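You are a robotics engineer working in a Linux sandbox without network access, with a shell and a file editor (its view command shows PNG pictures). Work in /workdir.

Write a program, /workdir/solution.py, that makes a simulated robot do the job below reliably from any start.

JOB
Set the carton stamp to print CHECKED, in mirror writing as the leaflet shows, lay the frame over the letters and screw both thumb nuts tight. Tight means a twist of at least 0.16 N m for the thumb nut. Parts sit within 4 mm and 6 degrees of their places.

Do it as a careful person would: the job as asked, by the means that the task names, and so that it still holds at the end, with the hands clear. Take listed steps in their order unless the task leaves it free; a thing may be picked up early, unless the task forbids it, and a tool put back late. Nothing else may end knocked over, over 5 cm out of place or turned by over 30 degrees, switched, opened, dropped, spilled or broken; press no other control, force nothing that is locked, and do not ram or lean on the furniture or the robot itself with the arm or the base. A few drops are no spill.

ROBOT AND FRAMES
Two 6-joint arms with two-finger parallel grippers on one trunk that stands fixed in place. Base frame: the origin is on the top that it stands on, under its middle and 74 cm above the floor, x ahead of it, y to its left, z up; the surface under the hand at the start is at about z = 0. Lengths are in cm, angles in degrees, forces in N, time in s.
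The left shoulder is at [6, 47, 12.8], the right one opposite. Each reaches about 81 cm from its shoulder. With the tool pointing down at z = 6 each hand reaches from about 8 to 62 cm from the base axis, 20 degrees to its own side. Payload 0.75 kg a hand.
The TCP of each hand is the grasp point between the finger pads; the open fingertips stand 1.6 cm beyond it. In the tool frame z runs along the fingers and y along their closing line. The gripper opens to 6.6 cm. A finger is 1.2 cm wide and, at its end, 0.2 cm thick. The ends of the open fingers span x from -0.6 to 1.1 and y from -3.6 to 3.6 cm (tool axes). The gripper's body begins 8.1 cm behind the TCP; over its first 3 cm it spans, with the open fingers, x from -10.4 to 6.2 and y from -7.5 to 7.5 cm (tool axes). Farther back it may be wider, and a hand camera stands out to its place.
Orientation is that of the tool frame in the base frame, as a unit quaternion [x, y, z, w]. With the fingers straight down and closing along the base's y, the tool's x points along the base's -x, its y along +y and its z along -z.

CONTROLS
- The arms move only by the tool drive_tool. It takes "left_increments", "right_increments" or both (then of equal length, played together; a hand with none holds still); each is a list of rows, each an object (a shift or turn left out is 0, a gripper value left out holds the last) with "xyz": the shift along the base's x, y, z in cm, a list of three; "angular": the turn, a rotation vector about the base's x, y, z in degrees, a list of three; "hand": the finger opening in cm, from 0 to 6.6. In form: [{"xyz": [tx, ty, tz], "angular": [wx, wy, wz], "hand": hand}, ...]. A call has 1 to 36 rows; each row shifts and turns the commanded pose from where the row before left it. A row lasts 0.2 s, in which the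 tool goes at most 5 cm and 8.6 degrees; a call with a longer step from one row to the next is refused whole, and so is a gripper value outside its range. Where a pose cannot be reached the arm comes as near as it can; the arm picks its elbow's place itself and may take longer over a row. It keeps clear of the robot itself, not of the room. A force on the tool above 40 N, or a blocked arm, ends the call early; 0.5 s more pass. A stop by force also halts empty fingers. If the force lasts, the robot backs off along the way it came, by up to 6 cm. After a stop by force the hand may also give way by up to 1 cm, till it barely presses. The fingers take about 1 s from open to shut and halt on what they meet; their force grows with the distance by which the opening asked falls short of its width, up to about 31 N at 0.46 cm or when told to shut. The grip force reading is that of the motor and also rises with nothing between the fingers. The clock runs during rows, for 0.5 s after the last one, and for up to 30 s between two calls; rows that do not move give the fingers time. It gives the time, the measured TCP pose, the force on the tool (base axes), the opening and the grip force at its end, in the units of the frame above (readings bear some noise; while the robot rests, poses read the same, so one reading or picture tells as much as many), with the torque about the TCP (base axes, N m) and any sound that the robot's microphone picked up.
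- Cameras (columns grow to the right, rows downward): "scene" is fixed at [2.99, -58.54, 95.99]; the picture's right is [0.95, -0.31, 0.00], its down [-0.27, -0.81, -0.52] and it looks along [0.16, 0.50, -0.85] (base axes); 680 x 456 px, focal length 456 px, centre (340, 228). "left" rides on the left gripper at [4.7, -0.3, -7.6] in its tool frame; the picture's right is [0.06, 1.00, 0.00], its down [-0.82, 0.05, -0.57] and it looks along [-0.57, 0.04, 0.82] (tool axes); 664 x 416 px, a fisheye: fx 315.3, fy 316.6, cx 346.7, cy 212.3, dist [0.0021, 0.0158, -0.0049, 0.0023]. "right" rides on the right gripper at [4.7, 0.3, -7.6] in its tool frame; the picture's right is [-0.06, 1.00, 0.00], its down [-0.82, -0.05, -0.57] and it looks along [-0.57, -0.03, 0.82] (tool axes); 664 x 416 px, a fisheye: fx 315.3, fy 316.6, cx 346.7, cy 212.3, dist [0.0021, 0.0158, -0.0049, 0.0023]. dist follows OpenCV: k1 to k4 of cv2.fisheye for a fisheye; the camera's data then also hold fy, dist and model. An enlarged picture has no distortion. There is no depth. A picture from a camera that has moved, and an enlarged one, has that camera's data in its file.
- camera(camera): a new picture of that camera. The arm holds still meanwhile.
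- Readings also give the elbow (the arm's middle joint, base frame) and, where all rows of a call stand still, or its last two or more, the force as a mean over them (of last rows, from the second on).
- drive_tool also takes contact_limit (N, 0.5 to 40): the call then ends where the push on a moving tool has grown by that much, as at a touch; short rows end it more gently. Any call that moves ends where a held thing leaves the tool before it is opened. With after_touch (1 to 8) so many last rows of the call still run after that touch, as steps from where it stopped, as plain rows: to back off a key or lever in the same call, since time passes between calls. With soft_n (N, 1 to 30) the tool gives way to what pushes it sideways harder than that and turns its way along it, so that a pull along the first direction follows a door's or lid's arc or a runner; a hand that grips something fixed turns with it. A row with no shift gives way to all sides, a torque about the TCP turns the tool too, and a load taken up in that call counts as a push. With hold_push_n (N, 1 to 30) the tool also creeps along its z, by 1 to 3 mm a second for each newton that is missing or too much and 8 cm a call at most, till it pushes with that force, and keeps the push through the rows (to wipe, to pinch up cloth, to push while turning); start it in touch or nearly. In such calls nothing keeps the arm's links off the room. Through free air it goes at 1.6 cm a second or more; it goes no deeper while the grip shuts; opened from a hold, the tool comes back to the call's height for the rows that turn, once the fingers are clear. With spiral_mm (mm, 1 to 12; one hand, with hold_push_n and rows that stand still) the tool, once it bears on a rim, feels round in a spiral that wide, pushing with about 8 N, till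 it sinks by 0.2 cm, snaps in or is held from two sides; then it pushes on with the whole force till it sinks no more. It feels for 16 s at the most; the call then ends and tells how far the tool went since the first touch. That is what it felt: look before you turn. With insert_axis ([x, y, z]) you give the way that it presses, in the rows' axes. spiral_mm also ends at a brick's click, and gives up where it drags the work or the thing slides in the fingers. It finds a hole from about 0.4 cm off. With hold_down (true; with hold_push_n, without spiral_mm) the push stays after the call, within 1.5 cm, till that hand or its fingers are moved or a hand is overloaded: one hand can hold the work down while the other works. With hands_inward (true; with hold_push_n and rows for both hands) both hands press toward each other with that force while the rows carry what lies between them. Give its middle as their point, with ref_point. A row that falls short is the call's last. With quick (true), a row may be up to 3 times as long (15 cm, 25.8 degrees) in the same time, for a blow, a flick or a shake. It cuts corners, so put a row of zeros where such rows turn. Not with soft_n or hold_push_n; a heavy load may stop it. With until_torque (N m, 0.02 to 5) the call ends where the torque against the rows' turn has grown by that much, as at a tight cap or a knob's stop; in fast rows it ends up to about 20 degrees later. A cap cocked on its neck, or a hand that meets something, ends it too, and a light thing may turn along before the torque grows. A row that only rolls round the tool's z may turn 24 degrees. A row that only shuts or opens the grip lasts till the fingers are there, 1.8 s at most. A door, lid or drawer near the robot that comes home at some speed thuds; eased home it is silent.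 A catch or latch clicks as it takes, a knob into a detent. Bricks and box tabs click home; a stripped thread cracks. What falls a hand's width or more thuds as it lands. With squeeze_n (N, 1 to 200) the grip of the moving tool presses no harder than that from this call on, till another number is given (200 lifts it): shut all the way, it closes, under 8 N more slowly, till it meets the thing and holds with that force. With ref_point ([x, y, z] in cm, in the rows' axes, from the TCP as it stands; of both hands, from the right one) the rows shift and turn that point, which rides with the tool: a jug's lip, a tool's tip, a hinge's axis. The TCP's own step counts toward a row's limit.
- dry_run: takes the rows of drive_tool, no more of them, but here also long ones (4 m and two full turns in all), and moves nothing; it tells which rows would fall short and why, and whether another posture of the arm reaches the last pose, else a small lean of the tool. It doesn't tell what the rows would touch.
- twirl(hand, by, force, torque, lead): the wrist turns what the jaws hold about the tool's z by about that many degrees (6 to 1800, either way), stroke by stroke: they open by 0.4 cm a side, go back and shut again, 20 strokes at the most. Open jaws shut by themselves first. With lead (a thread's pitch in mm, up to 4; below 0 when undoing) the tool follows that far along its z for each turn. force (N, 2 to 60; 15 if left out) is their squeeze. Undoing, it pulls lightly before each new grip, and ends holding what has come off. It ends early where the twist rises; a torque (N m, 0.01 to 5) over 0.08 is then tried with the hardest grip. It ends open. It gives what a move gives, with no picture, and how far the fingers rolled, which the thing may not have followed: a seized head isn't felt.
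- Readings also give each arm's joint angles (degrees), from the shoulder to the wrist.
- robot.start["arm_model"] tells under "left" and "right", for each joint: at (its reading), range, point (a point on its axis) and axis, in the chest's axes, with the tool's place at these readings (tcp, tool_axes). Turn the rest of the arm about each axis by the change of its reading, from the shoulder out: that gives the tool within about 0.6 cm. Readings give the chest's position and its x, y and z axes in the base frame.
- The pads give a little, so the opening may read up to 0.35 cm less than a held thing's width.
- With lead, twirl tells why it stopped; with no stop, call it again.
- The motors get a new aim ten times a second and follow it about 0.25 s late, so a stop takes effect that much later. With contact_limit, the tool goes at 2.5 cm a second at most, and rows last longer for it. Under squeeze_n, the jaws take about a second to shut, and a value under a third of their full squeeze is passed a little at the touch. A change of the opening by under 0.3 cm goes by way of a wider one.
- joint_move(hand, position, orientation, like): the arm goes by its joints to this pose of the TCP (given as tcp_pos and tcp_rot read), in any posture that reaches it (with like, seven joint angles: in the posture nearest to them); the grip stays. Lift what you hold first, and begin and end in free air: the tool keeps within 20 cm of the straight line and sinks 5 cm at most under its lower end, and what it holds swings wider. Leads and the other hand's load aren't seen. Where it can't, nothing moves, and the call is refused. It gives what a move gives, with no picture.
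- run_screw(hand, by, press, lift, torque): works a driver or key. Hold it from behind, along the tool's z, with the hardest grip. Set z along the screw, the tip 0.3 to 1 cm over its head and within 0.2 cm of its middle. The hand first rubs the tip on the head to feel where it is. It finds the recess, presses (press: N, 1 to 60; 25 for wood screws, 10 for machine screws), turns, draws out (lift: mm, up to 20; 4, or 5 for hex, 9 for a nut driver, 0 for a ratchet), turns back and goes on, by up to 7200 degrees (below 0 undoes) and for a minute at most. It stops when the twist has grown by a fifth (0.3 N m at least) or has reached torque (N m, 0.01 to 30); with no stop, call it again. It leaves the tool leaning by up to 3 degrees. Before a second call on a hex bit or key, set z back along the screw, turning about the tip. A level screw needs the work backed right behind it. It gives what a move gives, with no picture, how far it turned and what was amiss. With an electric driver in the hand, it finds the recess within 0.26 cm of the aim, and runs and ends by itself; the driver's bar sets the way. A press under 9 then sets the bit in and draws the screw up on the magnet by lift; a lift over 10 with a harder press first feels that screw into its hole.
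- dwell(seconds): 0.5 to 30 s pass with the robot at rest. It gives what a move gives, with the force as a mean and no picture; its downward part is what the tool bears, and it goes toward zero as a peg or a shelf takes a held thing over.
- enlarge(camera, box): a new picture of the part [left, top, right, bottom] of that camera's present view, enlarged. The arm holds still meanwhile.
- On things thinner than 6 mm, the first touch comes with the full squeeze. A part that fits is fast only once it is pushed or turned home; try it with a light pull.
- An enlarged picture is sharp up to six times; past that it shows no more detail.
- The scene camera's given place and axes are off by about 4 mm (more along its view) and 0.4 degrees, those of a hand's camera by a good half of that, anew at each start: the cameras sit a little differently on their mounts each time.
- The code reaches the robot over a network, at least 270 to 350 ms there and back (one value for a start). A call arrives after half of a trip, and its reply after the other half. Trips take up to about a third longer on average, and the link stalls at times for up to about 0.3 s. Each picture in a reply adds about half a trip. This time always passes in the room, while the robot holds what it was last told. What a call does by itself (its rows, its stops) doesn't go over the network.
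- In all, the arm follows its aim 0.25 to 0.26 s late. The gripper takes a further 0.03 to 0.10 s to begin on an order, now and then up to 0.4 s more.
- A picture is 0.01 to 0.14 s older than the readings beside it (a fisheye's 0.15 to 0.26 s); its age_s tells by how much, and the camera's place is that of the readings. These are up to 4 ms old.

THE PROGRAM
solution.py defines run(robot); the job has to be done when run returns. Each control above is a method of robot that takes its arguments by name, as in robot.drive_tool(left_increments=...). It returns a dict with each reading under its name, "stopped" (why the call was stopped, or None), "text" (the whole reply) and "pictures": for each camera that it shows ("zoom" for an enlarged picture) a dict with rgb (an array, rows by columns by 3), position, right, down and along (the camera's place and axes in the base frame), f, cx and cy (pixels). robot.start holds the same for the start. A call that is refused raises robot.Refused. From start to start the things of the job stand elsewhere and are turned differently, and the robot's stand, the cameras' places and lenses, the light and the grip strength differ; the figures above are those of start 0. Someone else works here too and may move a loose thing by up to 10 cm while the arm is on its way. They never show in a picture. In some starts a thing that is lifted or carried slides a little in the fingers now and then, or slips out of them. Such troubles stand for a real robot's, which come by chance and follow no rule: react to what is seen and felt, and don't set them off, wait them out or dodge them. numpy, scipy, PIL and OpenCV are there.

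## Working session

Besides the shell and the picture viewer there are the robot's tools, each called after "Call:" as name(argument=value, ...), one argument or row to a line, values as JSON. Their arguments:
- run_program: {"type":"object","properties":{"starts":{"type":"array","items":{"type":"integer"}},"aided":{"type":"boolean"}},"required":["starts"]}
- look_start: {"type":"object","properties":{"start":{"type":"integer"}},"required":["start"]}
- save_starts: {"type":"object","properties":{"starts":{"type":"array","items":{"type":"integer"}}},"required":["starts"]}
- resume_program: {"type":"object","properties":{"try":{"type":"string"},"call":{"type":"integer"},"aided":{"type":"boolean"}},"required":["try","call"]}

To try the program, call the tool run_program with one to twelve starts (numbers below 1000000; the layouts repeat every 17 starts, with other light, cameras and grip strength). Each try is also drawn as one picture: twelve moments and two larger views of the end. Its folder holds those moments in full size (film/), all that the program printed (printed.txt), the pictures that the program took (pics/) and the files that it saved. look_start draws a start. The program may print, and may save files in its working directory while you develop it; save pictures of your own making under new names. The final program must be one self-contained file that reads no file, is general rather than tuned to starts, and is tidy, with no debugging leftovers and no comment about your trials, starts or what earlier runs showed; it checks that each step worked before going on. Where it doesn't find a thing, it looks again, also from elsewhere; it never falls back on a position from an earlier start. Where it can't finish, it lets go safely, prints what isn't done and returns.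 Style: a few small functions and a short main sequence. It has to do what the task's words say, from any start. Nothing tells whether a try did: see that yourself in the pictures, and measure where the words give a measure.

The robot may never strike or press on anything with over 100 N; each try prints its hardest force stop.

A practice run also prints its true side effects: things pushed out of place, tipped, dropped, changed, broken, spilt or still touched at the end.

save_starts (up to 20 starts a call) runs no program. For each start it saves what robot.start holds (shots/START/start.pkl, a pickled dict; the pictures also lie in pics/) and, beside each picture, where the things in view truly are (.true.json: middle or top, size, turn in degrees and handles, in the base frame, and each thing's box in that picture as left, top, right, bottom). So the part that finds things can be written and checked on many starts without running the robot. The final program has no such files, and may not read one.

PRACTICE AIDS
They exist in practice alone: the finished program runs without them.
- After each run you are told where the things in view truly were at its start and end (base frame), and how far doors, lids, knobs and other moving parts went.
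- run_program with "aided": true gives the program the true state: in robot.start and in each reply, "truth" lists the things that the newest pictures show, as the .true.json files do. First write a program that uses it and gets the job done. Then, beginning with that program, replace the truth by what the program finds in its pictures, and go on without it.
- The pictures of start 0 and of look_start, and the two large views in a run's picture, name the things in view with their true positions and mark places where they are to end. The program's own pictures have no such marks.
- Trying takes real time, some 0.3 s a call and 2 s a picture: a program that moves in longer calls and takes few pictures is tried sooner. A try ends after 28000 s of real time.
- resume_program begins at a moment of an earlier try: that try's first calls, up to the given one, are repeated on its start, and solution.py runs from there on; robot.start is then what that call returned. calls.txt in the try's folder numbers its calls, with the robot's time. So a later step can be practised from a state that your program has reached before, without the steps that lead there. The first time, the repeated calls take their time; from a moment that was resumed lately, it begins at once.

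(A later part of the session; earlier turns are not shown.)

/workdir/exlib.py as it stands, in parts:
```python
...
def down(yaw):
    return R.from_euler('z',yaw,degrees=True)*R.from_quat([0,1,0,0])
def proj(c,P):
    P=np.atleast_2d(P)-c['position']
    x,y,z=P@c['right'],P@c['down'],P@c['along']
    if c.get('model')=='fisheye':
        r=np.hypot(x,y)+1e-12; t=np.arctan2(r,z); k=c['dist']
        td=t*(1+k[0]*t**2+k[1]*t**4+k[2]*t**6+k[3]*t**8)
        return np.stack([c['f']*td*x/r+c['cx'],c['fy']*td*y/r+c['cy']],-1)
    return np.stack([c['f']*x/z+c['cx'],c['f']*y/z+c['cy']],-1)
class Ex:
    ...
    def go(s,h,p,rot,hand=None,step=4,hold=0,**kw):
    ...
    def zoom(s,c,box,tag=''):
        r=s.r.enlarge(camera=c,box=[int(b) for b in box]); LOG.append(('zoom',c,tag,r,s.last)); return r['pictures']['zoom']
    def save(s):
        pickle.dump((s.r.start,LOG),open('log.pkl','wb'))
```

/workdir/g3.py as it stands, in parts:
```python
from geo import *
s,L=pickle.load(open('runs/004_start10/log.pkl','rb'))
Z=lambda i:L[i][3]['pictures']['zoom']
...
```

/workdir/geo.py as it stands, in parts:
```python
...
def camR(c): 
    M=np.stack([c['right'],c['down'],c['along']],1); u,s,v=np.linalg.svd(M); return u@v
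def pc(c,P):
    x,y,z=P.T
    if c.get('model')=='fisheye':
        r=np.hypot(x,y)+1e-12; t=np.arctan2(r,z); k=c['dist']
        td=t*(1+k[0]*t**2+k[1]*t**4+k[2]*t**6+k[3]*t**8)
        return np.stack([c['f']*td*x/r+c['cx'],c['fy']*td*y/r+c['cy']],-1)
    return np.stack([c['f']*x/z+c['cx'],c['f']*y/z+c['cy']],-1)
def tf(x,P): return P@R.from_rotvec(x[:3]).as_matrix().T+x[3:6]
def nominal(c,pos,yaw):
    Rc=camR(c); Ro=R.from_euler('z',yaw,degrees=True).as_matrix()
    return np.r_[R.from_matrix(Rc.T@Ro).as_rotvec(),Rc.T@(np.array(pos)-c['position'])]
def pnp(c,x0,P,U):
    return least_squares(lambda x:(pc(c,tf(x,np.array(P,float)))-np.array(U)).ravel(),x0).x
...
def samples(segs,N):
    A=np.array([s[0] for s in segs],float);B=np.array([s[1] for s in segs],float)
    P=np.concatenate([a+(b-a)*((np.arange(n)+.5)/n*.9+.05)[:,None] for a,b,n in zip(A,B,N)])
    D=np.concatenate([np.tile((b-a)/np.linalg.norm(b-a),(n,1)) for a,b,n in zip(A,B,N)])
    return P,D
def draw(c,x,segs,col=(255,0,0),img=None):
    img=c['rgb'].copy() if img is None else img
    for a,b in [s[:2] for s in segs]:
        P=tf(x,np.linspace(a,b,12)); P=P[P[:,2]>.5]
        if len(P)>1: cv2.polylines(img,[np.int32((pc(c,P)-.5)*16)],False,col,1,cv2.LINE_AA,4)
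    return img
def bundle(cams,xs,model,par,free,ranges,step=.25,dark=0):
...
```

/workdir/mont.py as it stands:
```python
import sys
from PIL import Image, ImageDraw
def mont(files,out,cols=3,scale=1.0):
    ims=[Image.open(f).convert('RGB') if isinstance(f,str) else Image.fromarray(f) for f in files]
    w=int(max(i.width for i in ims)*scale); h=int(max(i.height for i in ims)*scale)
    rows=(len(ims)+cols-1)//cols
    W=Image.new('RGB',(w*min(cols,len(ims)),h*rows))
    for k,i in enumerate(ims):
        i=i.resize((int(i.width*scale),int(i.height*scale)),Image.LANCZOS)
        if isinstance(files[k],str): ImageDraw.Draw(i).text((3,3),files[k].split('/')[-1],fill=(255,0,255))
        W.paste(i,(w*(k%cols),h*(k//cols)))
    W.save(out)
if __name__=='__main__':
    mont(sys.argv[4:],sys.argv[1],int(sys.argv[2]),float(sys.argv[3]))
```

```bash
cd /workdir; cat > kin.py <<'EOF'
import numpy as np
from scipy.spatial.transform import Rotation as R
J=[0,1,3,4,5,6]
class Kin:
    def __init__(s,start,h):
        m=start['arm_model'][h]; s.q0=np.array(m['at'])[J]; s.P=np.array(m['point'])[J]+[0,0,12.8]; s.A=np.array(m['axis'])[J]; s.A/=np.linalg.norm(s.A,axis=1)[:,None]
        s.p=np.array(m['tcp'])+[0,0,12.8]; s.R=R.from_matrix(np.array(m['tool_axes']).T).as_matrix()
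    def fk(s,q):
        M=np.eye(3);t=np.zeros(3);ax=[];pt=[]
        for a,p,d in zip(s.A,s.P,np.radians(q-s.q0)):
            ax.append(M@a);pt.append(M@p+t)
            Q=R.from_rotvec(a*d).as_matrix(); t=t+M@(p-Q@p); M=M@Q
        p=M@s.p+t; ax=np.array(ax)
        return p,M@s.R,np.r_[np.cross(ax,p-np.array(pt)).T*np.pi/180,ax.T]
    def ik(s,p,Rm,q):
        for i in range(8):
            a,b,Jm=s.fk(q); q=q+np.linalg.solve(Jm,np.r_[p-a,R.from_matrix(Rm@b.T).as_rotvec(degrees=True)])
        return q
EOF
python3 - <<'EOF'
import pickle,numpy as np
from kin import *
np.set_printoptions(suppress=True,linewidth=200,precision=2,floatmode='fixed',sign=' ')
s,L=pickle.load(open('runs/005_start10/log.pkl','rb')); K=Kin(s,'right')
G=[l for l in L if l[0]=='go' and l[1]=='right']
for i,l in enumerate(G):
    if 62<i<109 and i%2: continue
    r=l[4]; q=np.array(r['right_joint angles'])[J]
    qc=K.ik(l[2],R.from_quat(l[3]).as_matrix(),q); qm=K.ik(np.array(r['right_tcp_pos']),R.from_quat(r['right_tcp_rot']).as_matrix(),q)
    print(i,l[2],np.array(r['right_tcp_pos'])-l[2],qm-qc,abs(qm-q).max().round(2),r['right_contact_force'])
EOF
```

```text
0 [ 33.00 -10.00  24.00] [-0.06 -0.05 -0.36] [ 0.22  0.36  0.15 -0.45  0.30  0.03] 0.07 [-0.7, -1.1, 0.1]
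1 [ 33.00 -10.00  20.00] [ 0.17  0.22 -0.13] [ 0.25  1.27 -1.70 -0.61  1.26  0.11] 0.07 [1.6, 1.6, 0.4]
2 [ 33.20 -10.00  20.00] [-0.03  0.23 -0.35] [ 0.46  1.01 -0.87 -0.61  0.70  0.32] 0.08 [1.4, 2.1, 0.9]
3 [ 33.40 -10.00  20.00] [-0.14  0.18 -0.39] [ 0.54  0.76 -0.43 -0.61  0.50  0.51] 0.12 [1.5, 1.9, 0.9]
4 [ 33.60 -10.00  20.00] [-0.20  0.05 -0.43] [ 0.50  0.44  0.15 -0.61  0.24  0.48] 0.09 [0.8, 0.0, -0.7]
5 [ 33.80 -10.00  20.00] [-0.31  0.02 -0.41] [ 0.56  0.16  0.54 -0.54  0.04  0.54] 0.06 [-1.0, -1.7, -1.0]
6 [ 34.00 -10.00  20.00] [-0.26  0.00 -0.30] [ 0.50  0.07  0.47 -0.57  0.04  0.48] 0.13 [-1.5, -2.0, -1.4]
7 [ 34.20 -10.00  20.00] [-0.17  0.05 -0.37] [ 0.46  0.15  0.48 -0.60 -0.22  0.44] 0.06 [-2.9, -2.7, -0.8]
8 [ 34.00 -10.00  20.00] [ 0.04  0.05 -0.37] [ 0.25  0.44  0.03 -0.60 -0.06  0.23] 0.13 [0.7, 1.0, 1.1]
9 [ 33.80 -10.00  20.00] [ 0.21 -0.03 -0.54] [ 0.05  0.71 -0.07 -0.64  0.02  0.02] 0.11 [1.7, 1.5, 2.3]
10 [ 33.60 -10.00  20.00] [ 0.19  0.02 -0.83] [ 0.05  0.94  0.14 -0.52 -0.18  0.04] 0.12 [2.6, 2.3, 1.2]
11 [ 33.40 -10.00  20.00] [ 0.16  0.08 -0.99] [ 0.14  1.20  0.04 -0.56 -0.10  0.13] 0.1 [2.7, 2.3, 0.8]
12 [ 33.20 -10.00  20.00] [ 0.12  0.07 -1.19] [ 0.18  1.45  0.05 -0.58  0.06  0.17] 0.08 [2.1, 3.7, 1.1]
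13 [ 33.00 -10.00  20.00] [ 0.23  0.07 -1.17] [ 0.04  1.52 -0.10 -0.51  0.05  0.03] 0.13 [2.8, 3.7, 1.6]
14 [ 32.80 -10.00  20.00] [ 0.21  0.06 -1.14] [ 0.05  1.48 -0.08 -0.50  0.07  0.04] 0.14 [2.1, 3.3, 0.0]
15 [ 32.60 -10.00  20.00] [ 0.30  0.08 -1.13] [-0.00  1.70 -0.44 -0.56  0.30 -0.01] 0.1 [2.1, 2.5, 2.2]
16 [ 32.40 -10.00  20.00] [ 0.24  0.04 -1.18] [ 0.04  1.43  0.08 -0.58 -0.10  0.03] 0.14 [2.0, 3.2, 0.8]
17 [ 32.20 -10.00  20.00] [ 0.30  0.14 -1.11] [ 0.05  1.69 -0.44 -0.58  0.17  0.04] 0.09 [3.0, 2.5, 1.8]
18 [ 32.40 -10.00  20.00] [ 0.09  0.13 -1.09] [ 0.26  1.40 -0.04 -0.58  0.06  0.25] 0.09 [1.0, 1.1, -1.1]
19 [ 32.60 -10.00  20.00] [-0.12  0.13 -1.07] [ 0.47  1.13  0.33 -0.58 -0.05  0.46] 0.1 [-1.3, 0.4, -0.9]
20 [ 32.80 -10.00  20.00] [-0.29  0.16 -0.87] [ 0.65  0.77  0.49 -0.54 -0.10  0.64] 0.1 [-0.7, -1.1, -0.5]
21 [ 33.00 -10.00  20.00] [-0.25  0.09 -0.73] [ 0.60  0.64  0.42 -0.64  0.03  0.58] 0.11 [-0.4, -1.4, -1.5]
22 [33.00 -9.80 20.00] [-0.24 -0.10 -0.69] [ 0.42  0.24  0.96 -0.57 -0.20  0.41] 0.06 [-1.1, -1.5, -1.1]
23 [33.00 -9.60 20.00] [-0.18 -0.23 -0.43] [ 0.29 -0.16  1.07 -0.63 -0.23  0.27] 0.09 [-1.0, -1.6, -1.1]
24 [33.00 -9.40 20.00] [-0.14 -0.25 -0.29] [ 0.21 -0.33  1.07 -0.59 -0.31  0.19] 0.09 [-1.4, -3.1, -1.0]
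25 [33.00 -9.20 20.00] [-0.09 -0.26 -0.35] [ 0.16 -0.29  1.13 -0.59 -0.41  0.13] 0.05 [-2.2, -3.0, -2.0]
26 [33.00 -9.00 20.00] [-0.04 -0.28 -0.44] [ 0.09 -0.28  1.27 -0.58 -0.57  0.18] 0.05 [-2.4, -2.6, -0.6]
27 [33.00 -8.80 20.00] [-0.01 -0.28 -0.49] [ 0.06 -0.25  1.32 -0.58 -0.65  0.15] 0.05 [-2.1, -2.4, -1.1]
28 [33.00 -9.00 20.00] [-0.01 -0.03 -0.46] [ 0.24  0.23  0.53 -0.58 -0.32  0.33] 0.06 [-0.7, -0.6, -0.8]
29 [33.00 -9.20 20.00] [-0.06  0.12 -0.60] [ 0.41  0.63  0.17 -0.62 -0.12  0.50] 0.12 [1.7, 1.6, 0.7]
30 [33.00 -9.40 20.00] [-0.12  0.15 -0.93] [ 0.50  0.92  0.36 -0.63 -0.18  0.48] 0.07 [1.4, 2.4, 0.6]
31 [33.00 -9.60 20.00] [-0.07  0.18 -1.19] [ 0.48  1.35  0.19 -0.65 -0.04  0.46] 0.08 [2.2, 3.5, 0.9]
32 [33.00 -9.80 20.00] [-0.07  0.20 -1.21] [ 0.46  1.44  0.11 -0.56  0.03  0.45] 0.15 [1.7, 2.8, 1.6]
33 [ 33.00 -10.00  20.00] [-0.16  0.12 -1.18] [ 0.54  1.12  0.54 -0.65 -0.16  0.52] 0.07 [1.4, 3.9, 1.8]
34 [ 33.00 -10.20  20.00] [-0.08  0.18 -1.22] [ 0.47  1.26  0.41 -0.59 -0.26  0.46] 0.07 [2.8, 2.9, 1.0]
35 [ 33.00 -10.40  20.00] [-0.13  0.25 -1.20] [ 0.58  1.32  0.29 -0.59 -0.20  0.57] 0.05 [2.0, 3.5, 0.6]
36 [ 33.00 -10.60  20.00] [-0.12  0.19 -1.17] [ 0.53  1.23  0.38 -0.60 -0.20  0.52] 0.08 [2.2, 3.1, 0.2]
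37 [ 33.00 -10.80  20.00] [-0.08  0.20 -1.11] [ 0.50  1.29  0.17 -0.60 -0.06  0.49] 0.1 [2.3, 3.4, 1.1]
38 [ 33.00 -10.60  20.00] [-0.09 -0.02 -1.15] [ 0.34  0.90  0.85 -0.60 -0.34  0.34] 0.06 [0.2, 0.3, -0.8]
39 [ 33.00 -10.40  20.00] [-0.07 -0.19 -1.08] [ 0.21  0.50  1.32 -0.63 -0.57  0.20] 0.11 [-1.0, -0.7, -1.1]
40 [ 33.00 -10.20  20.00] [ 0.06 -0.23 -0.62] [ 0.08  0.23  0.84 -0.70 -0.31  0.06] 0.06 [-1.4, -2.3, -1.4]
41 [ 33.00 -10.00  20.00] [ 0.00 -0.15 -0.35] [ 0.19 -0.02  0.70 -0.68 -0.33  0.17] 0.09 [-2.0, -2.8, -0.4]
42 [ 33.00 -10.00  20.20] [-0.02 -0.17 -0.45] [ 0.18  0.03  0.81 -0.66 -0.33  0.16] 0.1 [-1.4, -1.5, -1.5]
43 [ 33.00 -10.00  20.40] [-0.02 -0.16 -0.50] [ 0.19  0.04  0.90 -0.66 -0.42  0.17] 0.05 [-1.9, -2.8, -1.3]
44 [ 33.00 -10.00  20.60] [-0.04 -0.15 -0.53] [ 0.22  0.02  0.98 -0.66 -0.49  0.19] 0.02 [-1.7, -2.6, -1.3]
45 [ 33.00 -10.00  20.80] [-0.01 -0.14 -0.53] [ 0.16  0.00  1.02 -0.59 -0.59  0.14] 0.06 [-2.3, -2.9, -1.3]
46 [ 33.00 -10.00  21.00] [-0.05 -0.11 -0.47] [ 0.23  0.00  0.90 -0.59 -0.48  0.19] 0.1 [-1.7, -2.6, -0.5]
47 [ 33.00 -10.00  21.20] [-0.08 -0.09 -0.44] [ 0.27 -0.01  0.85 -0.59 -0.43  0.23] 0.05 [-1.1, -3.2, -1.4]
48 [ 33.00 -10.00  21.00] [-0.05 -0.04 -0.24] [ 0.33 -0.02  0.49 -0.71 -0.28  0.29] 0.09 [0.5, 0.2, 0.1]
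49 [ 33.00 -10.00  20.80] [-0.07 -0.06 -0.29] [ 0.32  0.04  0.50 -0.68 -0.18  0.29] 0.07 [0.6, 0.5, 1.3]
50 [ 33.00 -10.00  20.60] [-0.03 -0.01 -0.22] [ 0.33  0.07  0.32 -0.71 -0.19  0.30] 0.08 [0.3, 0.8, 0.6]
51 [ 33.00 -10.00  20.40] [-0.05 -0.03 -0.24] [ 0.29  0.19  0.18 -0.59  0.06  0.26] 0.18 [-0.4, 0.2, 0.6]
52 [ 33.00 -10.00  20.20] [-0.06 -0.07 -0.43] [ 0.34  0.11  0.66 -0.75 -0.32  0.31] 0.12 [1.3, 1.2, 1.5]
53 [ 33.00 -10.00  20.00] [-0.04 -0.03 -0.32] [ 0.32  0.15  0.39 -0.68 -0.18  0.30] 0.06 [0.5, 1.7, 1.6]
54 [ 33.00 -10.00  19.80] [-0.07 -0.05 -0.31] [ 0.32  0.20  0.29 -0.66  0.03  0.19] 0.08 [0.0, 1.3, 1.8]
55 [ 33.00 -10.00  19.60] [-0.09 -0.06 -0.42] [ 0.33  0.16  0.56 -0.66 -0.21  0.21] 0.06 [0.6, 1.0, -0.3]
56 [ 33.00 -10.00  19.40] [-0.05 -0.03 -0.33] [ 0.33  0.15  0.41 -0.68 -0.20  0.32] 0.07 [1.8, 0.1, 1.4]
57 [ 33.00 -10.00  19.20] [-0.06 -0.06 -0.42] [ 0.30  0.21  0.49 -0.66 -0.18  0.19] 0.08 [0.4, 0.2, 0.6]
58 [ 33.00 -10.00  19.40] [-0.08 -0.07 -0.64] [ 0.32  0.16  0.98 -0.66 -0.63  0.20] 0.06 [0.2, 0.5, 0.1]
59 [ 33.00 -10.00  19.60] [-0.15 -0.14 -0.66] [ 0.34  0.25  0.88 -0.67 -0.20  0.22] 0.15 [-0.8, -2.9, -1.1]
60 [ 33.00 -10.00  19.80] [-0.13 -0.11 -0.62] [ 0.35  0.20  0.88 -0.70 -0.31  0.34] 0.08 [-1.4, -2.2, -1.6]
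61 [ 33.00 -10.00  20.00] [-0.13 -0.16 -0.65] [ 0.31  0.23  0.90 -0.67 -0.20  0.18] 0.13 [-1.1, -0.6, -1.7]
62 [ 33.00 -10.00  20.00] [-0.12 -0.15 -0.61] [ 0.44  0.45  0.48 -0.99  0.24  0.42] 0.06 [-0.9, -1.0, -1.9]
64 [ 33.00 -10.00  20.00] [ 0.01  0.04 -0.99] [ 0.33  1.08  0.23 -0.71  0.03  0.20] 0.08 [1.0, 2.3, 0.8]
66 [ 33.00 -10.00  20.00] [ 0.02  0.04 -1.06] [ 0.29  1.03  0.45 -0.64 -0.23  0.16] 0.1 [2.5, 2.8, 1.2]
68 [ 33.00 -10.00  20.00] [-0.05 -0.18 -0.68] [ 0.18  0.37  0.73 -0.61 -0.08  0.06] 0.03 [-1.1, -1.0, -1.2]
70 [ 33.00 -10.00  20.00] [-0.15 -0.23 -0.42] [ 0.26 -0.26  1.21 -0.63 -0.47  0.13] 0.11 [-1.5, -1.4, -1.5]
72 [ 33.00 -10.00  20.00] [-0.15 -0.20 -0.24] [ 0.32 -0.11  0.65 -0.71  0.07  0.17] 0.05 [-1.1, -2.4, -1.1]
74 [ 33.00 -10.00  20.00] [-0.09 -0.10 -0.30] [ 0.32  0.27  0.18 -0.68  0.32  0.17] 0.07 [0.3, 1.7, 1.2]
76 [ 33.00 -10.00  20.00] [-0.10  0.15 -0.48] [ 0.59  0.90 -0.45 -0.87  0.57  0.32] 0.06 [1.3, 2.2, 1.1]
78 [ 33.00 -10.00  20.00] [-0.10  0.13 -0.97] [ 0.49  0.88  0.51 -0.68 -0.33  0.13] 0.1 [0.8, 0.8, 0.0]
80 [ 33.00 -10.00  20.00] [-0.19 -0.05 -0.94] [ 0.37  0.43  1.15 -0.50 -0.53  0.11] 0.07 [-0.4, -0.5, -1.2]
82 [ 33.00 -10.00  20.00] [-0.21 -0.05 -0.73] [ 0.39  0.41  0.78 -0.50 -0.14  0.36] 0.1 [-0.1, -1.1, -1.3]
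84 [ 33.00 -10.00  20.00] [ 0.11  0.02 -0.63] [ 0.06  0.93 -0.22 -0.37  0.30  0.05] 0.1 [1.1, 1.8, 1.5]
86 [ 33.00 -10.00  20.00] [ 0.08  0.06 -1.18] [ 0.10  1.31  0.26 -0.31 -0.09 -0.02] 0.07 [3.4, 2.6, -0.2]
88 [ 33.00 -10.00  20.00] [ 0.11  0.04 -1.15] [-0.02  1.40  0.06 -0.14  0.13 -0.01] 0.08 [3.2, 3.2, 0.7]
90 [ 33.00 -10.00  20.00] [ 0.01 -0.16 -1.08] [ 0.18  0.93  0.66 -0.71  0.02  0.31] 0.12 [-0.4, -0.3, -1.1]
92 [ 33.00 -10.00  20.00] [-0.24 -0.09 -0.87] [ 0.51  0.37  1.10 -0.76 -0.33  0.62] 0.11 [-0.3, -1.2, -0.9]
94 [ 33.00 -10.00  20.00] [-0.23 -0.10 -0.61] [ 0.45  0.20  0.86 -0.67 -0.14  0.48] 0.1 [-1.4, -2.0, -2.4]
96 [ 33.00 -10.00  20.00] [-0.18 -0.11 -0.31] [ 0.40  0.26  0.20 -0.68  0.46  0.62] 0.13 [-2.2, -3.3, -1.0]
98 [ 33.00 -10.00  20.00] [-0.11 -0.03 -0.31] [ 0.34  0.23  0.25 -0.57  0.10  0.22] 0.07 [-1.5, -0.7, -0.3]
100 [ 33.00 -10.00  20.00] [-0.11 -0.03 -0.32] [ 0.34  0.23  0.26 -0.57  0.09  0.02] 0.07 [-1.4, -0.2, 0.1]
102 [ 33.00 -10.00  20.00] [-0.10 -0.03 -0.34] [ 0.32  0.25  0.28 -0.56  0.06 -0.08] 0.08 [-0.4, -0.6, 0.6]
104 [ 33.00 -10.00  20.00] [-0.10 -0.03 -0.35] [ 0.36  0.20  0.37 -0.65 -0.04  0.10] 0.14 [-0.4, -0.8, -0.5]
106 [ 33.00 -10.00  20.00] [-0.10 -0.03 -0.36] [ 0.35  0.32  0.20 -0.62  0.16  0.32] 0.1 [-0.3, 0.6, 0.4]
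108 [ 33.00 -10.00  20.00] [-0.12 -0.08 -0.37] [ 0.37  0.27  0.29 -0.69  0.21  0.42] 0.07 [-1.3, -1.3, -1.0]
109 [ 33.00 -10.00  20.00] [-0.12 -0.10 -0.34] [ 0.31  0.29  0.21 -0.60  0.34  0.64] 0.07 [-0.7, -1.4, -0.3]
110 [ 33.00 -10.00  20.00] [-0.12 -0.09 -0.33] [ 0.32  0.31  0.16 -0.60  0.36  0.64] 0.08 [-1.4, -2.5, -1.1]
111 [ 33.00 -10.00  20.00] [-0.11 -0.08 -0.32] [ 0.32  0.34  0.10 -0.60  0.40  0.53] 0.07 [-0.1, -0.8, -0.8]
112 [ 33.00 -10.00  20.00] [-0.11 -0.07 -0.32] [ 0.32  0.36  0.07 -0.60  0.41  0.53] 0.07 [0.0, -1.3, 0.1]
113 [33.00 -2.00 22.00] [ 0.09 -0.25 -0.67] [-0.00 -0.47  2.26 -0.63 -0.80 -0.22] 0.14 [-2.9, -3.9, -2.9]
114 [ 33.00 -18.00  22.00] [ 0.09  0.38 -0.79] [ 0.57  1.59 -0.61 -0.58  0.34  0.91] 0.11 [1.8, 2.2, 1.2]
115 [ 38.00 -10.00  26.00] [-0.18 -0.06 -0.37] [ 0.32 -0.15  1.02 -0.54 -0.10  0.24] 0.12 [-2.1, -1.9, -1.6]
116 [ 27.00 -10.00  22.00] [-0.16  0.27 -0.64] [ 0.64  1.58 -1.01 -0.59  1.21  0.50] 0.1 [1.0, 3.2, 0.8]
117 [ 30.00 -10.00  24.00] [-0.29 -0.02 -0.25] [ 0.57  0.09  0.35 -0.59  0.27  0.83] 0.08 [-2.0, -1.7, -1.1]
118 [ 30.00 -10.00  24.00] [-0.26  0.02 -0.20] [ 0.56  0.22  0.06 -0.59  0.43  0.83] 0.11 [-1.0, -3.1, -0.9]
119 [30.00 -7.00 24.00] [ 0.01 -0.06 -0.28] [ 0.01 -0.07  0.66 -0.15 -0.37  0.50] 0.14 [-0.7, -2.4, -0.8]
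120 [30.00 -7.00 24.00] [-0.11 -0.01 -0.28] [ 0.04 -0.14  0.76  0.17 -0.43  0.23] 0.07 [-0.4, -1.6, -0.3]
121 [ 30.00 -10.00  24.00] [ 0.03  0.23 -1.00] [-0.24  1.70 -0.60  0.82  0.80  0.05] 0.07 [2.0, 3.9, 1.0]
122 [ 27.00 -10.00  22.00] [ 0.07  0.22 -0.94] [-0.20  1.89 -0.90  0.56  1.03  0.40] 0.08 [2.2, 3.4, 1.5]
123 [ 30.00 -10.00  24.00] [-0.28  0.00 -0.19] [ 0.07 -0.21  0.69  0.52 -0.23 -0.51] 0.05 [-1.3, -2.5, -1.6]
124 [ 30.00 -10.00  24.00] [-0.12 -0.12 -0.22] [ 0.23 -0.12  0.60 -0.41 -0.06 -0.17] 0.08 [-1.2, -2.5, -0.9]
125 [ 30.00 -13.00  24.00] [-0.03  0.30 -0.79] [ 0.63  1.99 -1.25 -0.77  1.50  0.14] 0.13 [1.2, 2.6, 1.0]
126 [ 30.00 -13.00  24.00] [-0.13  0.17 -0.80] [ 0.52  1.77 -0.92 -0.51  1.57 -0.18] 0.13 [0.6, 0.8, 0.1]
127 [ 30.00 -13.00  18.00] [-0.14 -0.07 -0.76] [ 0.35  1.54 -0.67 -0.51  1.55  0.07] 0.08 [1.5, 2.3, 0.8]
128 [ 33.00 -10.00  30.00] [-0.04  0.15 -0.25] [ 0.37  0.57 -0.43 -0.55  0.35  0.36] 0.15 [-3.1, -3.6, -3.1]
```

```bash
cd /workdir; cat > g4.py <<'EOF'
from geo import *
from kin import *
import sys
np.set_printoptions(suppress=True,linewidth=200,precision=2,floatmode='fixed',sign=' ')
def model(p,eye,c):
    a,b,w,z,l=11.5,2.79,1.87,9.1,6.59; S=[]
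    for i in (-1,1):
        S+=[((i*a,-b,z),(i*a,b,z)),((i*l,-b,z),(i*l,b,z)),((-a,i*b,z),(a,i*b,z)),((-l,i*w,z-.05),(l,i*w,z-.05))]
    return S
def score(c,x,img):
    P,D=samples(model(0,0,0),[12,12,40,30]*2); Pc=tf(x,P);u=pc(c,Pc); t=pc(c,tf(x,P+.01*D))-u; t/=np.linalg.norm(t,axis=1)[:,None]
    n=np.stack([-t[:,1],t[:,0]],1); ok=(Pc[:,2]>1)&(u>5).all(1)&(u<659).all(1)
    f=lambda q:img[np.clip(q[:,1],0,663).astype(int),np.clip(q[:,0],0,663).astype(int)]
    return np.minimum(np.linalg.norm(f(u+3*n)-f(u-3*n),axis=1),50)[ok].sum()
import io,contextlib
for st,pos in ((10,[30,-10,0]),(13,[20,-10,0])):
    s,L=pickle.load(open(f'runs/005_start{st}/log.pkl','rb')); out=[];E=np.zeros(6);ims=[]
    rng=np.random.default_rng(0)
    for l in L:
        if l[0]!='zoom': continue
        c=l[3]['pictures']['zoom']; r=l[4]; Rc=camR(c); tcp=np.array(r['right_tcp_pos'])
        def pose(E):
            Re=R.from_rotvec(E[:3],degrees=True); Rt=Re.as_matrix()@Rc; p=tcp+E[3:]+Re.apply(c['position']-tcp)
            return nominal(dict(position=p,right=Rt[:,0],down=Rt[:,1],along=Rt[:,2]),pos,-90)
        img=cv2.GaussianBlur(c['rgb'].astype(np.float32),(0,0),2); best=score(c,pose(E),img)
        for k,(n,sc) in enumerate([(1500,1),(500,.3)] if not out else [(300,.3),(100,.1)]):
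            for i in range(n):
                F=E+rng.normal(size=6)*[2,2,2,.3,.3,.2]*sc; v=score(c,pose(F),img)
                if v>best: best,E=v,F
        with contextlib.redirect_stdout(io.StringIO()):
            (x,),_=bundle([c],[pose(E)],model,{},[],[8,5,3,3],dark=60)
        Rt=R.from_euler('z',-90,degrees=True)*R.from_rotvec(x[:3]).inv(); pt=np.array(pos)-Rt.apply(x[3:]); Re=Rt*R.from_matrix(Rc).inv()
        E=np.r_[Re.as_rotvec(degrees=True),pt+Re.apply(tcp-c['position'])-tcp]
        print(len(out),tcp,np.array(r['right_joint angles'])[J],E); out.append((r,E)); ims.append(draw(c,x,model(0,0,0)))
    pickle.dump((s,out),open(f'err{st}.pkl','wb'))
mont(ims[-12:],'v/a.png',6,.4)
EOF
python3 g4.py
```

```text
0 [33.17 -9.78 19.87] [54.10 21.20 66.50 -0.50 93.20 53.90] [ 0.40 -2.00 -2.66 -0.50  0.41  0.17]
1 [34.03 -9.95 19.63] [53.10 21.70 66.10 -0.50 92.60 53.10] [ 0.74 -5.63 -2.59 -1.20  0.30  0.29]
2 [32.50 -9.86 18.89] [54.80 20.60 69.40 -0.60 91.50 54.70] [ 0.31 -4.15 -2.67 -0.87  0.36  0.09]
3 [32.75 -9.91 19.27] [54.40 20.50 68.70 -0.60 91.90 54.40] [ 0.25 -5.14 -2.65 -1.05  0.38  0.11]
4 [32.99 -9.08 19.51] [54.80 21.90 66.10 -0.60 92.50 54.80] [ 0.46 -2.26 -2.67 -0.53  0.37  0.15]
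5 [ 32.92 -10.60  18.89] [53.80 19.80 70.40 -0.60 91.20 53.70] [ 0.23 -2.55 -2.67 -0.56  0.43  0.23]
6 [ 33.00 -10.15  19.65] [54.00 19.90 68.80 -0.60 91.70 54.00] [ 0.34 -1.89 -2.68 -0.49  0.43  0.18]
7 [ 32.92 -10.09  20.76] [54.20 20.10 66.50 -0.60 93.90 54.10] [ 0.29 -1.93 -2.68 -0.51  0.42  0.15]
8 [ 32.94 -10.06  18.78] [54.20 20.10 70.30 -0.60 90.20 54.10] [ 0.35 -4.56 -2.68 -0.92  0.35  0.13]
9 [ 32.87 -10.16  19.35] [54.20 20.10 69.20 -0.60 91.60 54.10] [ 0.34 -5.83 -2.66 -1.16  0.35  0.12]
10 [33.00 -9.96 19.01] [ 53.80  20.10  69.80   0.30  90.30  53.60] [ 0.38 -5.43 -2.65 -1.07  0.34  0.12]
11 [ 32.84 -10.20  19.69] [54.60 21.10 67.00 -1.50 94.20 54.30] [ 0.33 -2.03 -2.65 -0.47  0.40  0.16]
12 [32.94 -9.83 19.02] [54.30 21.10 68.20 -0.60 92.00 54.10] [ 0.39 -2.09 -2.66 -0.50  0.40  0.15]
13 [ 32.78 -10.07  19.16] [ 53.70  21.10  68.00   0.70  93.00  53.70] [ 0.32 -5.93 -2.65 -1.17  0.34  0.08]
14 [ 33.09 -10.07  18.89] [54.60 20.20 69.90 -1.90 90.30 54.60] [ 0.42 -4.70 -2.61 -0.94  0.36  0.17]
15 [ 32.75 -10.12  19.17] [54.30 20.10 69.50 -0.60 91.40 54.40] [ 0.28 -4.80 -2.66 -0.98  0.35  0.13]
16 [ 32.90 -10.02  19.69] [54.20 20.10 68.50 -0.60 91.90 52.40] [ 0.34 -5.11 -2.67 -1.05  0.36  0.12]
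17 [ 32.90 -10.02  19.65] [54.20 20.20 68.40 -0.60 92.00 55.60] [ 0.36 -1.94 -2.68 -0.50  0.40  0.16]
18 [ 32.88 -10.10  19.66] [54.20 20.20 68.40 -0.60 92.20 54.40] [ 0.33 -1.94 -2.68 -0.49  0.42  0.16]
19 [33.09 -2.25 21.33] [ 59.00  41.50  29.00  -0.50 110.40  58.80] [ 1.06 -3.80 -2.61 -0.99  0.24  0.17]
20 [ 33.09 -17.62  21.21] [47.60  8.70 82.00 -0.50 90.70 47.80] [ 0.68 -0.87 -2.54 -0.19  0.28  0.23]
21 [ 37.82 -10.06  25.63] [ 49.50  32.00  37.50  -0.50 111.30  49.30] [-0.48 -1.72 -2.31 -0.54  0.72  0.15]
22 [26.84 -9.73 21.36] [61.00 14.60 73.50 -0.50 93.60 60.80] [ 0.08  0.00 -2.93 -0.13  0.57  0.16]
23 [30.01 -7.06 23.72] [ 59.10  23.00  56.30  -0.20 100.90  -0.60] [ 0.56 -1.53 -2.71 -0.25  0.50  0.04]
24 [29.89 -7.01 23.72] [ 59.10  23.00  56.30   0.20 101.00 -30.70] [ 0.65 -2.90 -2.65 -0.54  0.58  0.04]
25 [30.03 -9.77 23.00] [ 56.80  18.60  64.50   0.70  98.80 -77.90] [-0.23 -2.29 -2.40 -0.31  1.00  0.15]
26 [27.07 -9.78 21.06] [  60.30   14.90   73.60    0.50   93.40 -119.20] [ 0.15 -0.96 -2.53 -0.15  1.01  0.08]
27 [ 29.97 -12.70  23.21] [ 55.40  13.40  71.80  -0.60  97.10 114.90] [ 0.27 -2.71 -2.64 -0.89  0.66  0.09]
28 [ 29.87 -12.83  23.20] [ 55.30  13.20  72.10  -0.50  97.20 144.70] [ 0.54 -3.41 -2.58 -1.07  0.74  0.08]
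29 [ 29.86 -13.07  17.24] [ 55.10  12.90  83.80  -0.40  85.60 144.80] [ 0.64 -2.51 -2.55 -0.65  0.73  0.16]
30 [32.96 -9.85 29.75] [ 54.30  27.30  37.00  -0.50 116.20  54.20] [ 0.20 -1.16 -2.65 -0.40  0.57  0.11]
0 [ 22.91 -10.06  19.86] [ 65.40   9.60  83.40   0.10  87.60  65.30] [-0.03 -1.63 -2.04 -0.27  0.14 -0.34]
1 [ 23.98 -10.32  20.12] [ 63.90   9.50  83.00   0.10  87.40  64.00] [-0.18 -5.37 -2.03 -1.01  0.12 -0.16]
2 [22.32 -9.95 19.62] [ 66.20   9.40  84.20   0.10  87.10  66.10] [ 0.01 -1.53 -2.04 -0.25  0.11 -0.38]
3 [ 22.85 -10.19  19.66] [ 65.40   9.30  84.20   0.10  87.10  65.40] [ 0.08 -4.02 -2.01 -0.69  0.06 -0.37]
4 [22.95 -9.17 20.15] [ 65.90  10.70  81.30   0.10  87.90  65.80] [ 0.00 -1.56 -2.03 -0.26  0.11 -0.39]
5 [ 22.90 -10.72  19.60] [ 65.00   8.50  85.30   0.10  86.80  65.00] [-0.04 -2.01 -2.03 -0.35  0.10 -0.35]
6 [ 23.03 -10.36  20.10] [ 65.10   8.60  84.30   0.10  86.90  65.00] [ 0.09 -4.09 -2.01 -0.74  0.06 -0.32]
7 [ 22.93 -10.25  21.32] [ 65.20   8.70  81.80   0.10  89.30  65.20] [-0.30 -1.27 -2.07 -0.23  0.20 -0.35]
8 [ 22.92 -10.12  19.62] [ 65.30   8.80  84.90   0.10  85.80  65.30] [ 0.18 -3.67 -2.00 -0.63  0.08 -0.34]
9 [ 22.85 -10.28  19.88] [ 65.30   8.80  84.40   0.10  86.90  65.30] [ 0.10 -4.06 -2.01 -0.70  0.08 -0.33]
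10 [22.97 -9.96 19.61] [ 65.10   8.60  85.20   0.60  85.10  65.10] [ 0.11 -1.93 -2.01 -0.35  0.11 -0.33]
11 [ 22.81 -10.31  20.15] [65.70  9.80 82.50 -0.70 89.40 65.50] [-0.06 -1.62 -2.04 -0.28  0.13 -0.38]
12 [22.87 -9.99 19.59] [65.60  9.70 83.80 -0.20 87.10 65.40] [ 0.10 -4.08 -2.01 -0.69  0.06 -0.33]
13 [ 22.76 -10.22  19.65] [ 64.80   9.60  83.80   1.50  87.80  64.70] [ 0.11 -4.25 -2.04 -0.76  0.04 -0.35]
14 [22.95 -9.97 19.57] [66.20  9.30 84.30 -1.60 86.30 66.00] [ 0.15 -3.90 -2.01 -0.65  0.05 -0.34]
15 [ 22.85 -10.21  19.72] [65.50  9.20 84.20 -0.10 87.10 65.30] [ 0.08 -1.80 -2.00 -0.34  0.12 -0.38]
16 [ 22.91 -10.20  19.85] [65.40  9.20 84.00 -0.10 87.20 63.70] [ 0.08 -4.28 -2.03 -0.75  0.06 -0.36]
17 [ 22.91 -10.18  19.89] [65.40  9.10 83.90 -0.10 87.10 67.50] [-0.05 -1.55 -2.04 -0.26  0.14 -0.34]
18 [ 22.89 -10.18  19.95] [65.40  9.10 83.90 -0.10 87.20 65.70] [-0.01 -1.67 -2.04 -0.28  0.11 -0.36]
19 [22.69 -2.28 22.05] [69.50 24.90 56.50 -0.10 98.50 69.30] [-0.30  0.12 -2.18  0.04  0.14 -0.40]
20 [ 23.03 -17.76  22.21] [59.90 -3.80 95.70 -0.10 88.50 59.90] [ 0.05 -0.99 -1.94 -0.13  0.12 -0.17]
21 [ 27.67 -10.24  26.22] [ 59.50  14.30  64.60  -0.10 100.90  59.40] [-1.24 -0.72 -1.79 -0.18  0.58 -0.43]
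22 [16.65 -9.66 21.70] [74.10  6.00 84.70 -0.10 89.90 73.80] [ 0.40  1.12 -1.95  0.27  0.07 -0.25]
23 [20.08 -7.15 24.17] [ 70.20  13.10  70.30   0.80  97.00  10.60] [-0.17  1.02 -2.11  0.36  0.22 -0.28]
24 [19.83 -7.05 24.23] [ 70.30  13.50  69.60   1.30  97.80 -19.40] [-0.64 -1.23 -2.11 -0.25  0.55 -0.47]
25 [19.99 -9.68 23.61] [ 69.00   9.30  76.70   1.00  96.30 -65.90] [-0.98 -1.37 -1.88 -0.36  0.70 -0.38]
26 [17.09 -9.84 21.73] [  73.10    7.40   82.90    0.50   92.60 -106.70] [-0.90 -0.76 -1.91 -0.33  0.61 -0.43]
27 [ 19.83 -12.82  23.91] [ 68.30   2.60  84.70  -0.70  93.90 127.60] [-0.51 -1.80 -2.06 -0.54  0.24 -0.40]
28 [ 19.97 -13.02  23.91] [ 68.20   2.60  84.80  -1.10  94.10 158.20] [-0.72 -1.02 -1.96 -0.41  0.34 -0.41]
29 [ 19.91 -13.00  18.88] [ 68.40   2.60  94.40  -1.10  83.90 158.50] [-0.49 -1.21 -1.94 -0.40  0.28 -0.27]
30 [ 22.98 -10.12  30.23] [ 65.40  12.00  60.00  -0.30 107.90  65.60] [-0.45 -0.17 -2.14  0.03  0.36 -0.38]
```

```bash
cd /workdir; cat > g5.py <<'EOF'
from geo import *
s,L=pickle.load(open('runs/004_start10/log.pkl','rb'))
Z=lambda i:L[i][3]['pictures']['zoom']
def feat(c,f):
    c=dict(c); a=c['rgb'].astype(float); v=f(a); c['raw']=c['rgb']; c['rgb']=np.clip(np.dstack([v]*3),0,255).astype(np.uint8); return c
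def model(p,eye,c):
    S=[]
    def edge(a,b,n):
        m=(np.array(a)+b)/2; z=1.4 if np.dot(n,eye[:2]-m)>0 else 1.8
        S.append(((*a,z),(*b,z)))
    a,b,l,w=11.2,p['b'],p['l'],p['w']
    for i in (-1,1):
        edge((i*a,-b),(i*a,b),(i,0)); edge((-a,i*b),(a,i*b),(0,i)); edge((i*l,-w),(i*l,w),(-i,0)); edge((-l,i*w),(l,i*w),(0,-i))
        for t in np.arange(0,6.28,.4):
            n=np.array([np.cos(t),np.sin(t)]); q=n*p['r']+[i*p['sx'],0]; d=np.array([-n[1],n[0]])*.05
            if np.dot(-n,eye[:2]-[i*9.9,0])<-.5: edge(q-d,q+d,-n)
    return S
par=dict(b=2.6,l=6.5,w=1.5,r=.35,sx=9.9)
cams=[feat(Z(i),lambda a:128+200*(a[...,2]-a[...,0])/(a[...,2]+a[...,0]+10)) for i in (86,89,92)]
P=[(11.2,-2.6,1.8),(-11.2,-2.6,1.8),(-11.2,2.6,1.8),(11.2,2.6,1.8)]
xs=[pnp(cams[0],nominal(cams[0],[26.6,-39.8,0],-94),P,(np.array([(1281,575),(1588,533),(1574,613),(1311,643)])-[1233,411])/.62),
pnp(cams[1],nominal(cams[1],[26.6,-39.8,0],-94),P,(np.array([(93,1045),(331,1016),(313,1072),(116,1092)])-[0,822])/.62),
pnp(cams[2],nominal(cams[2],[26.6,-39.8,0],-94),[(-11.2,-2.6,1.8),(-11.2,2.6,1.8),(-6.5,-1.5,1.8),(-6.5,1.5,1.8),(-9.9,0,1.8)],(np.array([(701,1017),(701,1163),(561,1070),(574,1153),(662,1101)])-[411,822])/.62)]
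xs,par=bundle(cams,xs,model,par,['b','l','w','r','sx'],[8,6,5,4,3,3],step=.2)
ims=[draw(dict(c,rgb=c['raw']),x,model(par,R.from_rotvec(x[:3]).inv().apply(-x[3:]),c)) for c,x in zip(cams,xs)]
def nm(p,eye,c):
    S=[]
    for t in np.arange(0,6.28,.1):
        n=np.array([np.cos(t),np.sin(t)]); d=np.array([-n[1],n[0]])*.03
        S.append(((*(n*1.25-d),1.2),(*(n*1.25+d),1.2)));S.append(((*(n*p['r']-d),1.2),(*(n*p['r']+d),1.2)))
        if n@eye[:2]>1.3:S.append(((*(n*1.25-d),0),(*(n*1.25+d),0)))
    return S
c=Z(98); x=nominal(c,[22.2,-20.6,0],0)
x=least_squares(lambda t:(pc(c,tf(np.r_[x[:3],t],np.array([(0,0,1.2),(1.25,0,1.2),(-1.25,0,1.2)])))-(np.array([(922,1046),(848,1040),(996,1050)])-822)/.62).ravel(),x[3:]).x; x=np.r_[nominal(c,[0,0,0],0)[:3],x]
(x,),p=bundle([c],[x],nm,dict(r=.3),['r'],[8,6,4,3])
ims.append(draw(c,x,nm(p,R.from_rotvec(x[:3]).inv().apply(-x[3:]),c))[150:520,:330])
mont([ims[0][100:450],ims[2][230:620],ims[3]],'v/a.png',3,.8)
EOF
python3 g5.py
cat > ex3.py <<'EOF'
def run(robot):
    e=Ex(robot); T=robot.start['truth']; h='left'
    c=robot.start['pictures']['scene']
    e.go('right',[30,-55,30],down(0))
    p=np.array([22,8,22.]); d=p-c['position']; az=np.degrees(np.arctan2(d[1],d[0]))
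    for yaw,hand in ((az-90,6.6),(az-180,6.6),(az-180,3.0),(az-90,3.0)):
        r=e.go(h,p,down(yaw),hand=hand,hold=5)
        u=proj(c,p+[0,0,9])[0]; e.zoom('scene',[u[0]-90,u[1]-60,u[0]+90,u[1]+60],'g')
    u=proj(c,[30,-10,5])[0]; e.zoom('scene',[u[0]-90,u[1]-60,u[0]+90,u[1]+60],'s')
    e.go('right',[30,-45,16],down(0)); e.go(h,[22,12,16],down(0))
    for hand in (6.6,4.5,2.8,1.0):
        for h in ('left','right'):
            e.go(h,e.cmd[h][0],e.cmd[h][1],hand=hand,hold=5); e.zoom(h,[220,100,470,260],'f')
    e.save()
EOF
cat exlib.py ex3.py > solution.py
```

```text
{'b': 2.591, 'l': 6.669, 'w': 1.533, 'r': 0.354, 'sx': 9.963} med 0.18
{'r': 0.344} med 0.41
```

View /workdir/v/a.png

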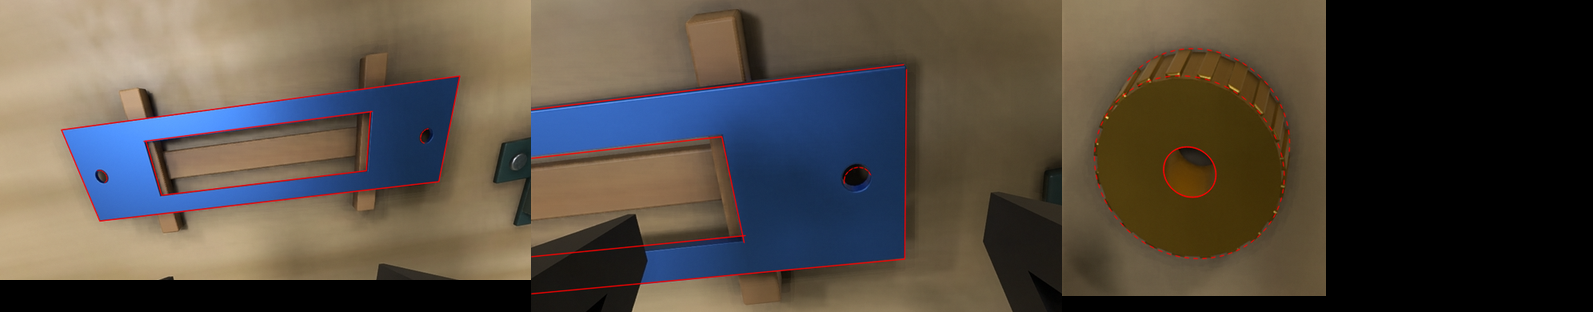

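Call:
run_program(
  starts=[2],
  aided=true,
)

```text
start 2: the program ran to its end; ended at 46 s after 28 calls; force stops 0; side effects: none; picture: runs/006_start2/film.png
truly, at the start (base frame, cm): letter d block middle [11.4, 27.9, 1.3], turned -92.0 degrees; letter e block middle [36.8, 24.8, 1.7], turned 25.0 degrees; letter k block middle [40.6, -0.3, 1.3], turned 70.0 degrees; letter c block middle [45.5, 27.6, 1.3], turned 174.0 degrees; letter e block middle [15.7, -2.1, 1.3], turned -72.0 degrees; letter h block middle [22.5, 16.8, 1.3], turned 12.0 degrees; letter c block middle [37.1, 16.1, 1.7], turned 95.0 degrees; type frame middle [40.9, -39.4, 1.6], turned -72.0 degrees; thumb nut middle [10.9, -18.3, 0.6], turned 169.0 degrees; thumb nut middle [38.6, -5.7, 0.6], turned -78.0 degrees; carton stamp middle [30.0, -10.0, 5.8], turned -90.0 degrees; type tray middle [33.6, 19.1, 0.5], turned -91.0 degrees; letter a block middle [36.8, 11.2, 1.7], turned -93.0 degrees; stamp leaflet middle [62.5, -8.3, 13.3], turned -99.0 degrees; frame rest middle [40.9, -39.4, 0.7], turned -72.0 degrees
truly, at the end (base frame, cm): letter d block middle [11.4, 27.9, 1.3], turned -92.0 degrees; letter e block middle [36.8, 24.8, 1.7], turned 25.0 degrees; letter k block middle [40.6, -0.3, 1.3], turned 70.0 degrees; letter c block middle [45.5, 27.6, 1.3], turned 174.0 degrees; letter e block middle [15.7, -2.1, 1.3], turned -72.0 degrees; letter h block middle [22.5, 16.8, 1.3], turned 12.0 degrees; letter c block middle [37.1, 16.1, 1.7], turned 95.0 degrees; type frame middle [40.9, -39.4, 1.6], turned -72.0 degrees; thumb nut middle [10.9, -18.3, 0.6], turned 169.0 degrees; thumb nut middle [38.6, -5.7, 0.6], turned -78.0 degrees;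 type tray middle [33.6, 19.1, 0.5], turned -91.0 degrees; frame rest middle [40.9, -39.4, 0.7], turned -72.0 degrees; letter a block middle [36.8, 11.2, 1.7], turned -93.0 degrees; carton stamp middle [30.0, -10.0, 5.8], turned -90.0 degrees
```

```bash
cd /workdir; cat > g6.py <<'EOF'
from geo import *
s,L=pickle.load(open('runs/006_start2/log.pkl','rb'))
Z=[l for l in L if l[0]=='zoom']; out=[]
for k in (0,1,2):
    l=Z[k]; c=l[3]['pictures']['zoom']; r=l[4]; M=R.from_quat(r['left_tcp_rot']).as_matrix(); p=np.array(r['left_tcp_pos'])
    g=np.mgrid[-22:3:.04,-13:13:.04]; ax=0 if k in (0,3) else 1
    P=p+g[0][...,None]*M[:,2]+g[1][...,None]*M[:,ax]
    u=(pc(c,(P.reshape(-1,3)-c['position'])@camR(c))-.5).reshape(*g[0].shape,2).astype(np.float32)
    im=cv2.remap(c['rgb'],u[...,0],u[...,1],cv2.INTER_LINEAR); im=(255*(im/255)**.55).astype(np.uint8)
    im[::50,::3]=(255,0,0); im[::3,25::50]=(255,0,0); im[550]=(0,255,0); im[:,325]=(0,255,0); out.append(im)
mont(out,'v/a.png',3,1)
EOF
python3 g6.py
```

```text
(no output)
```

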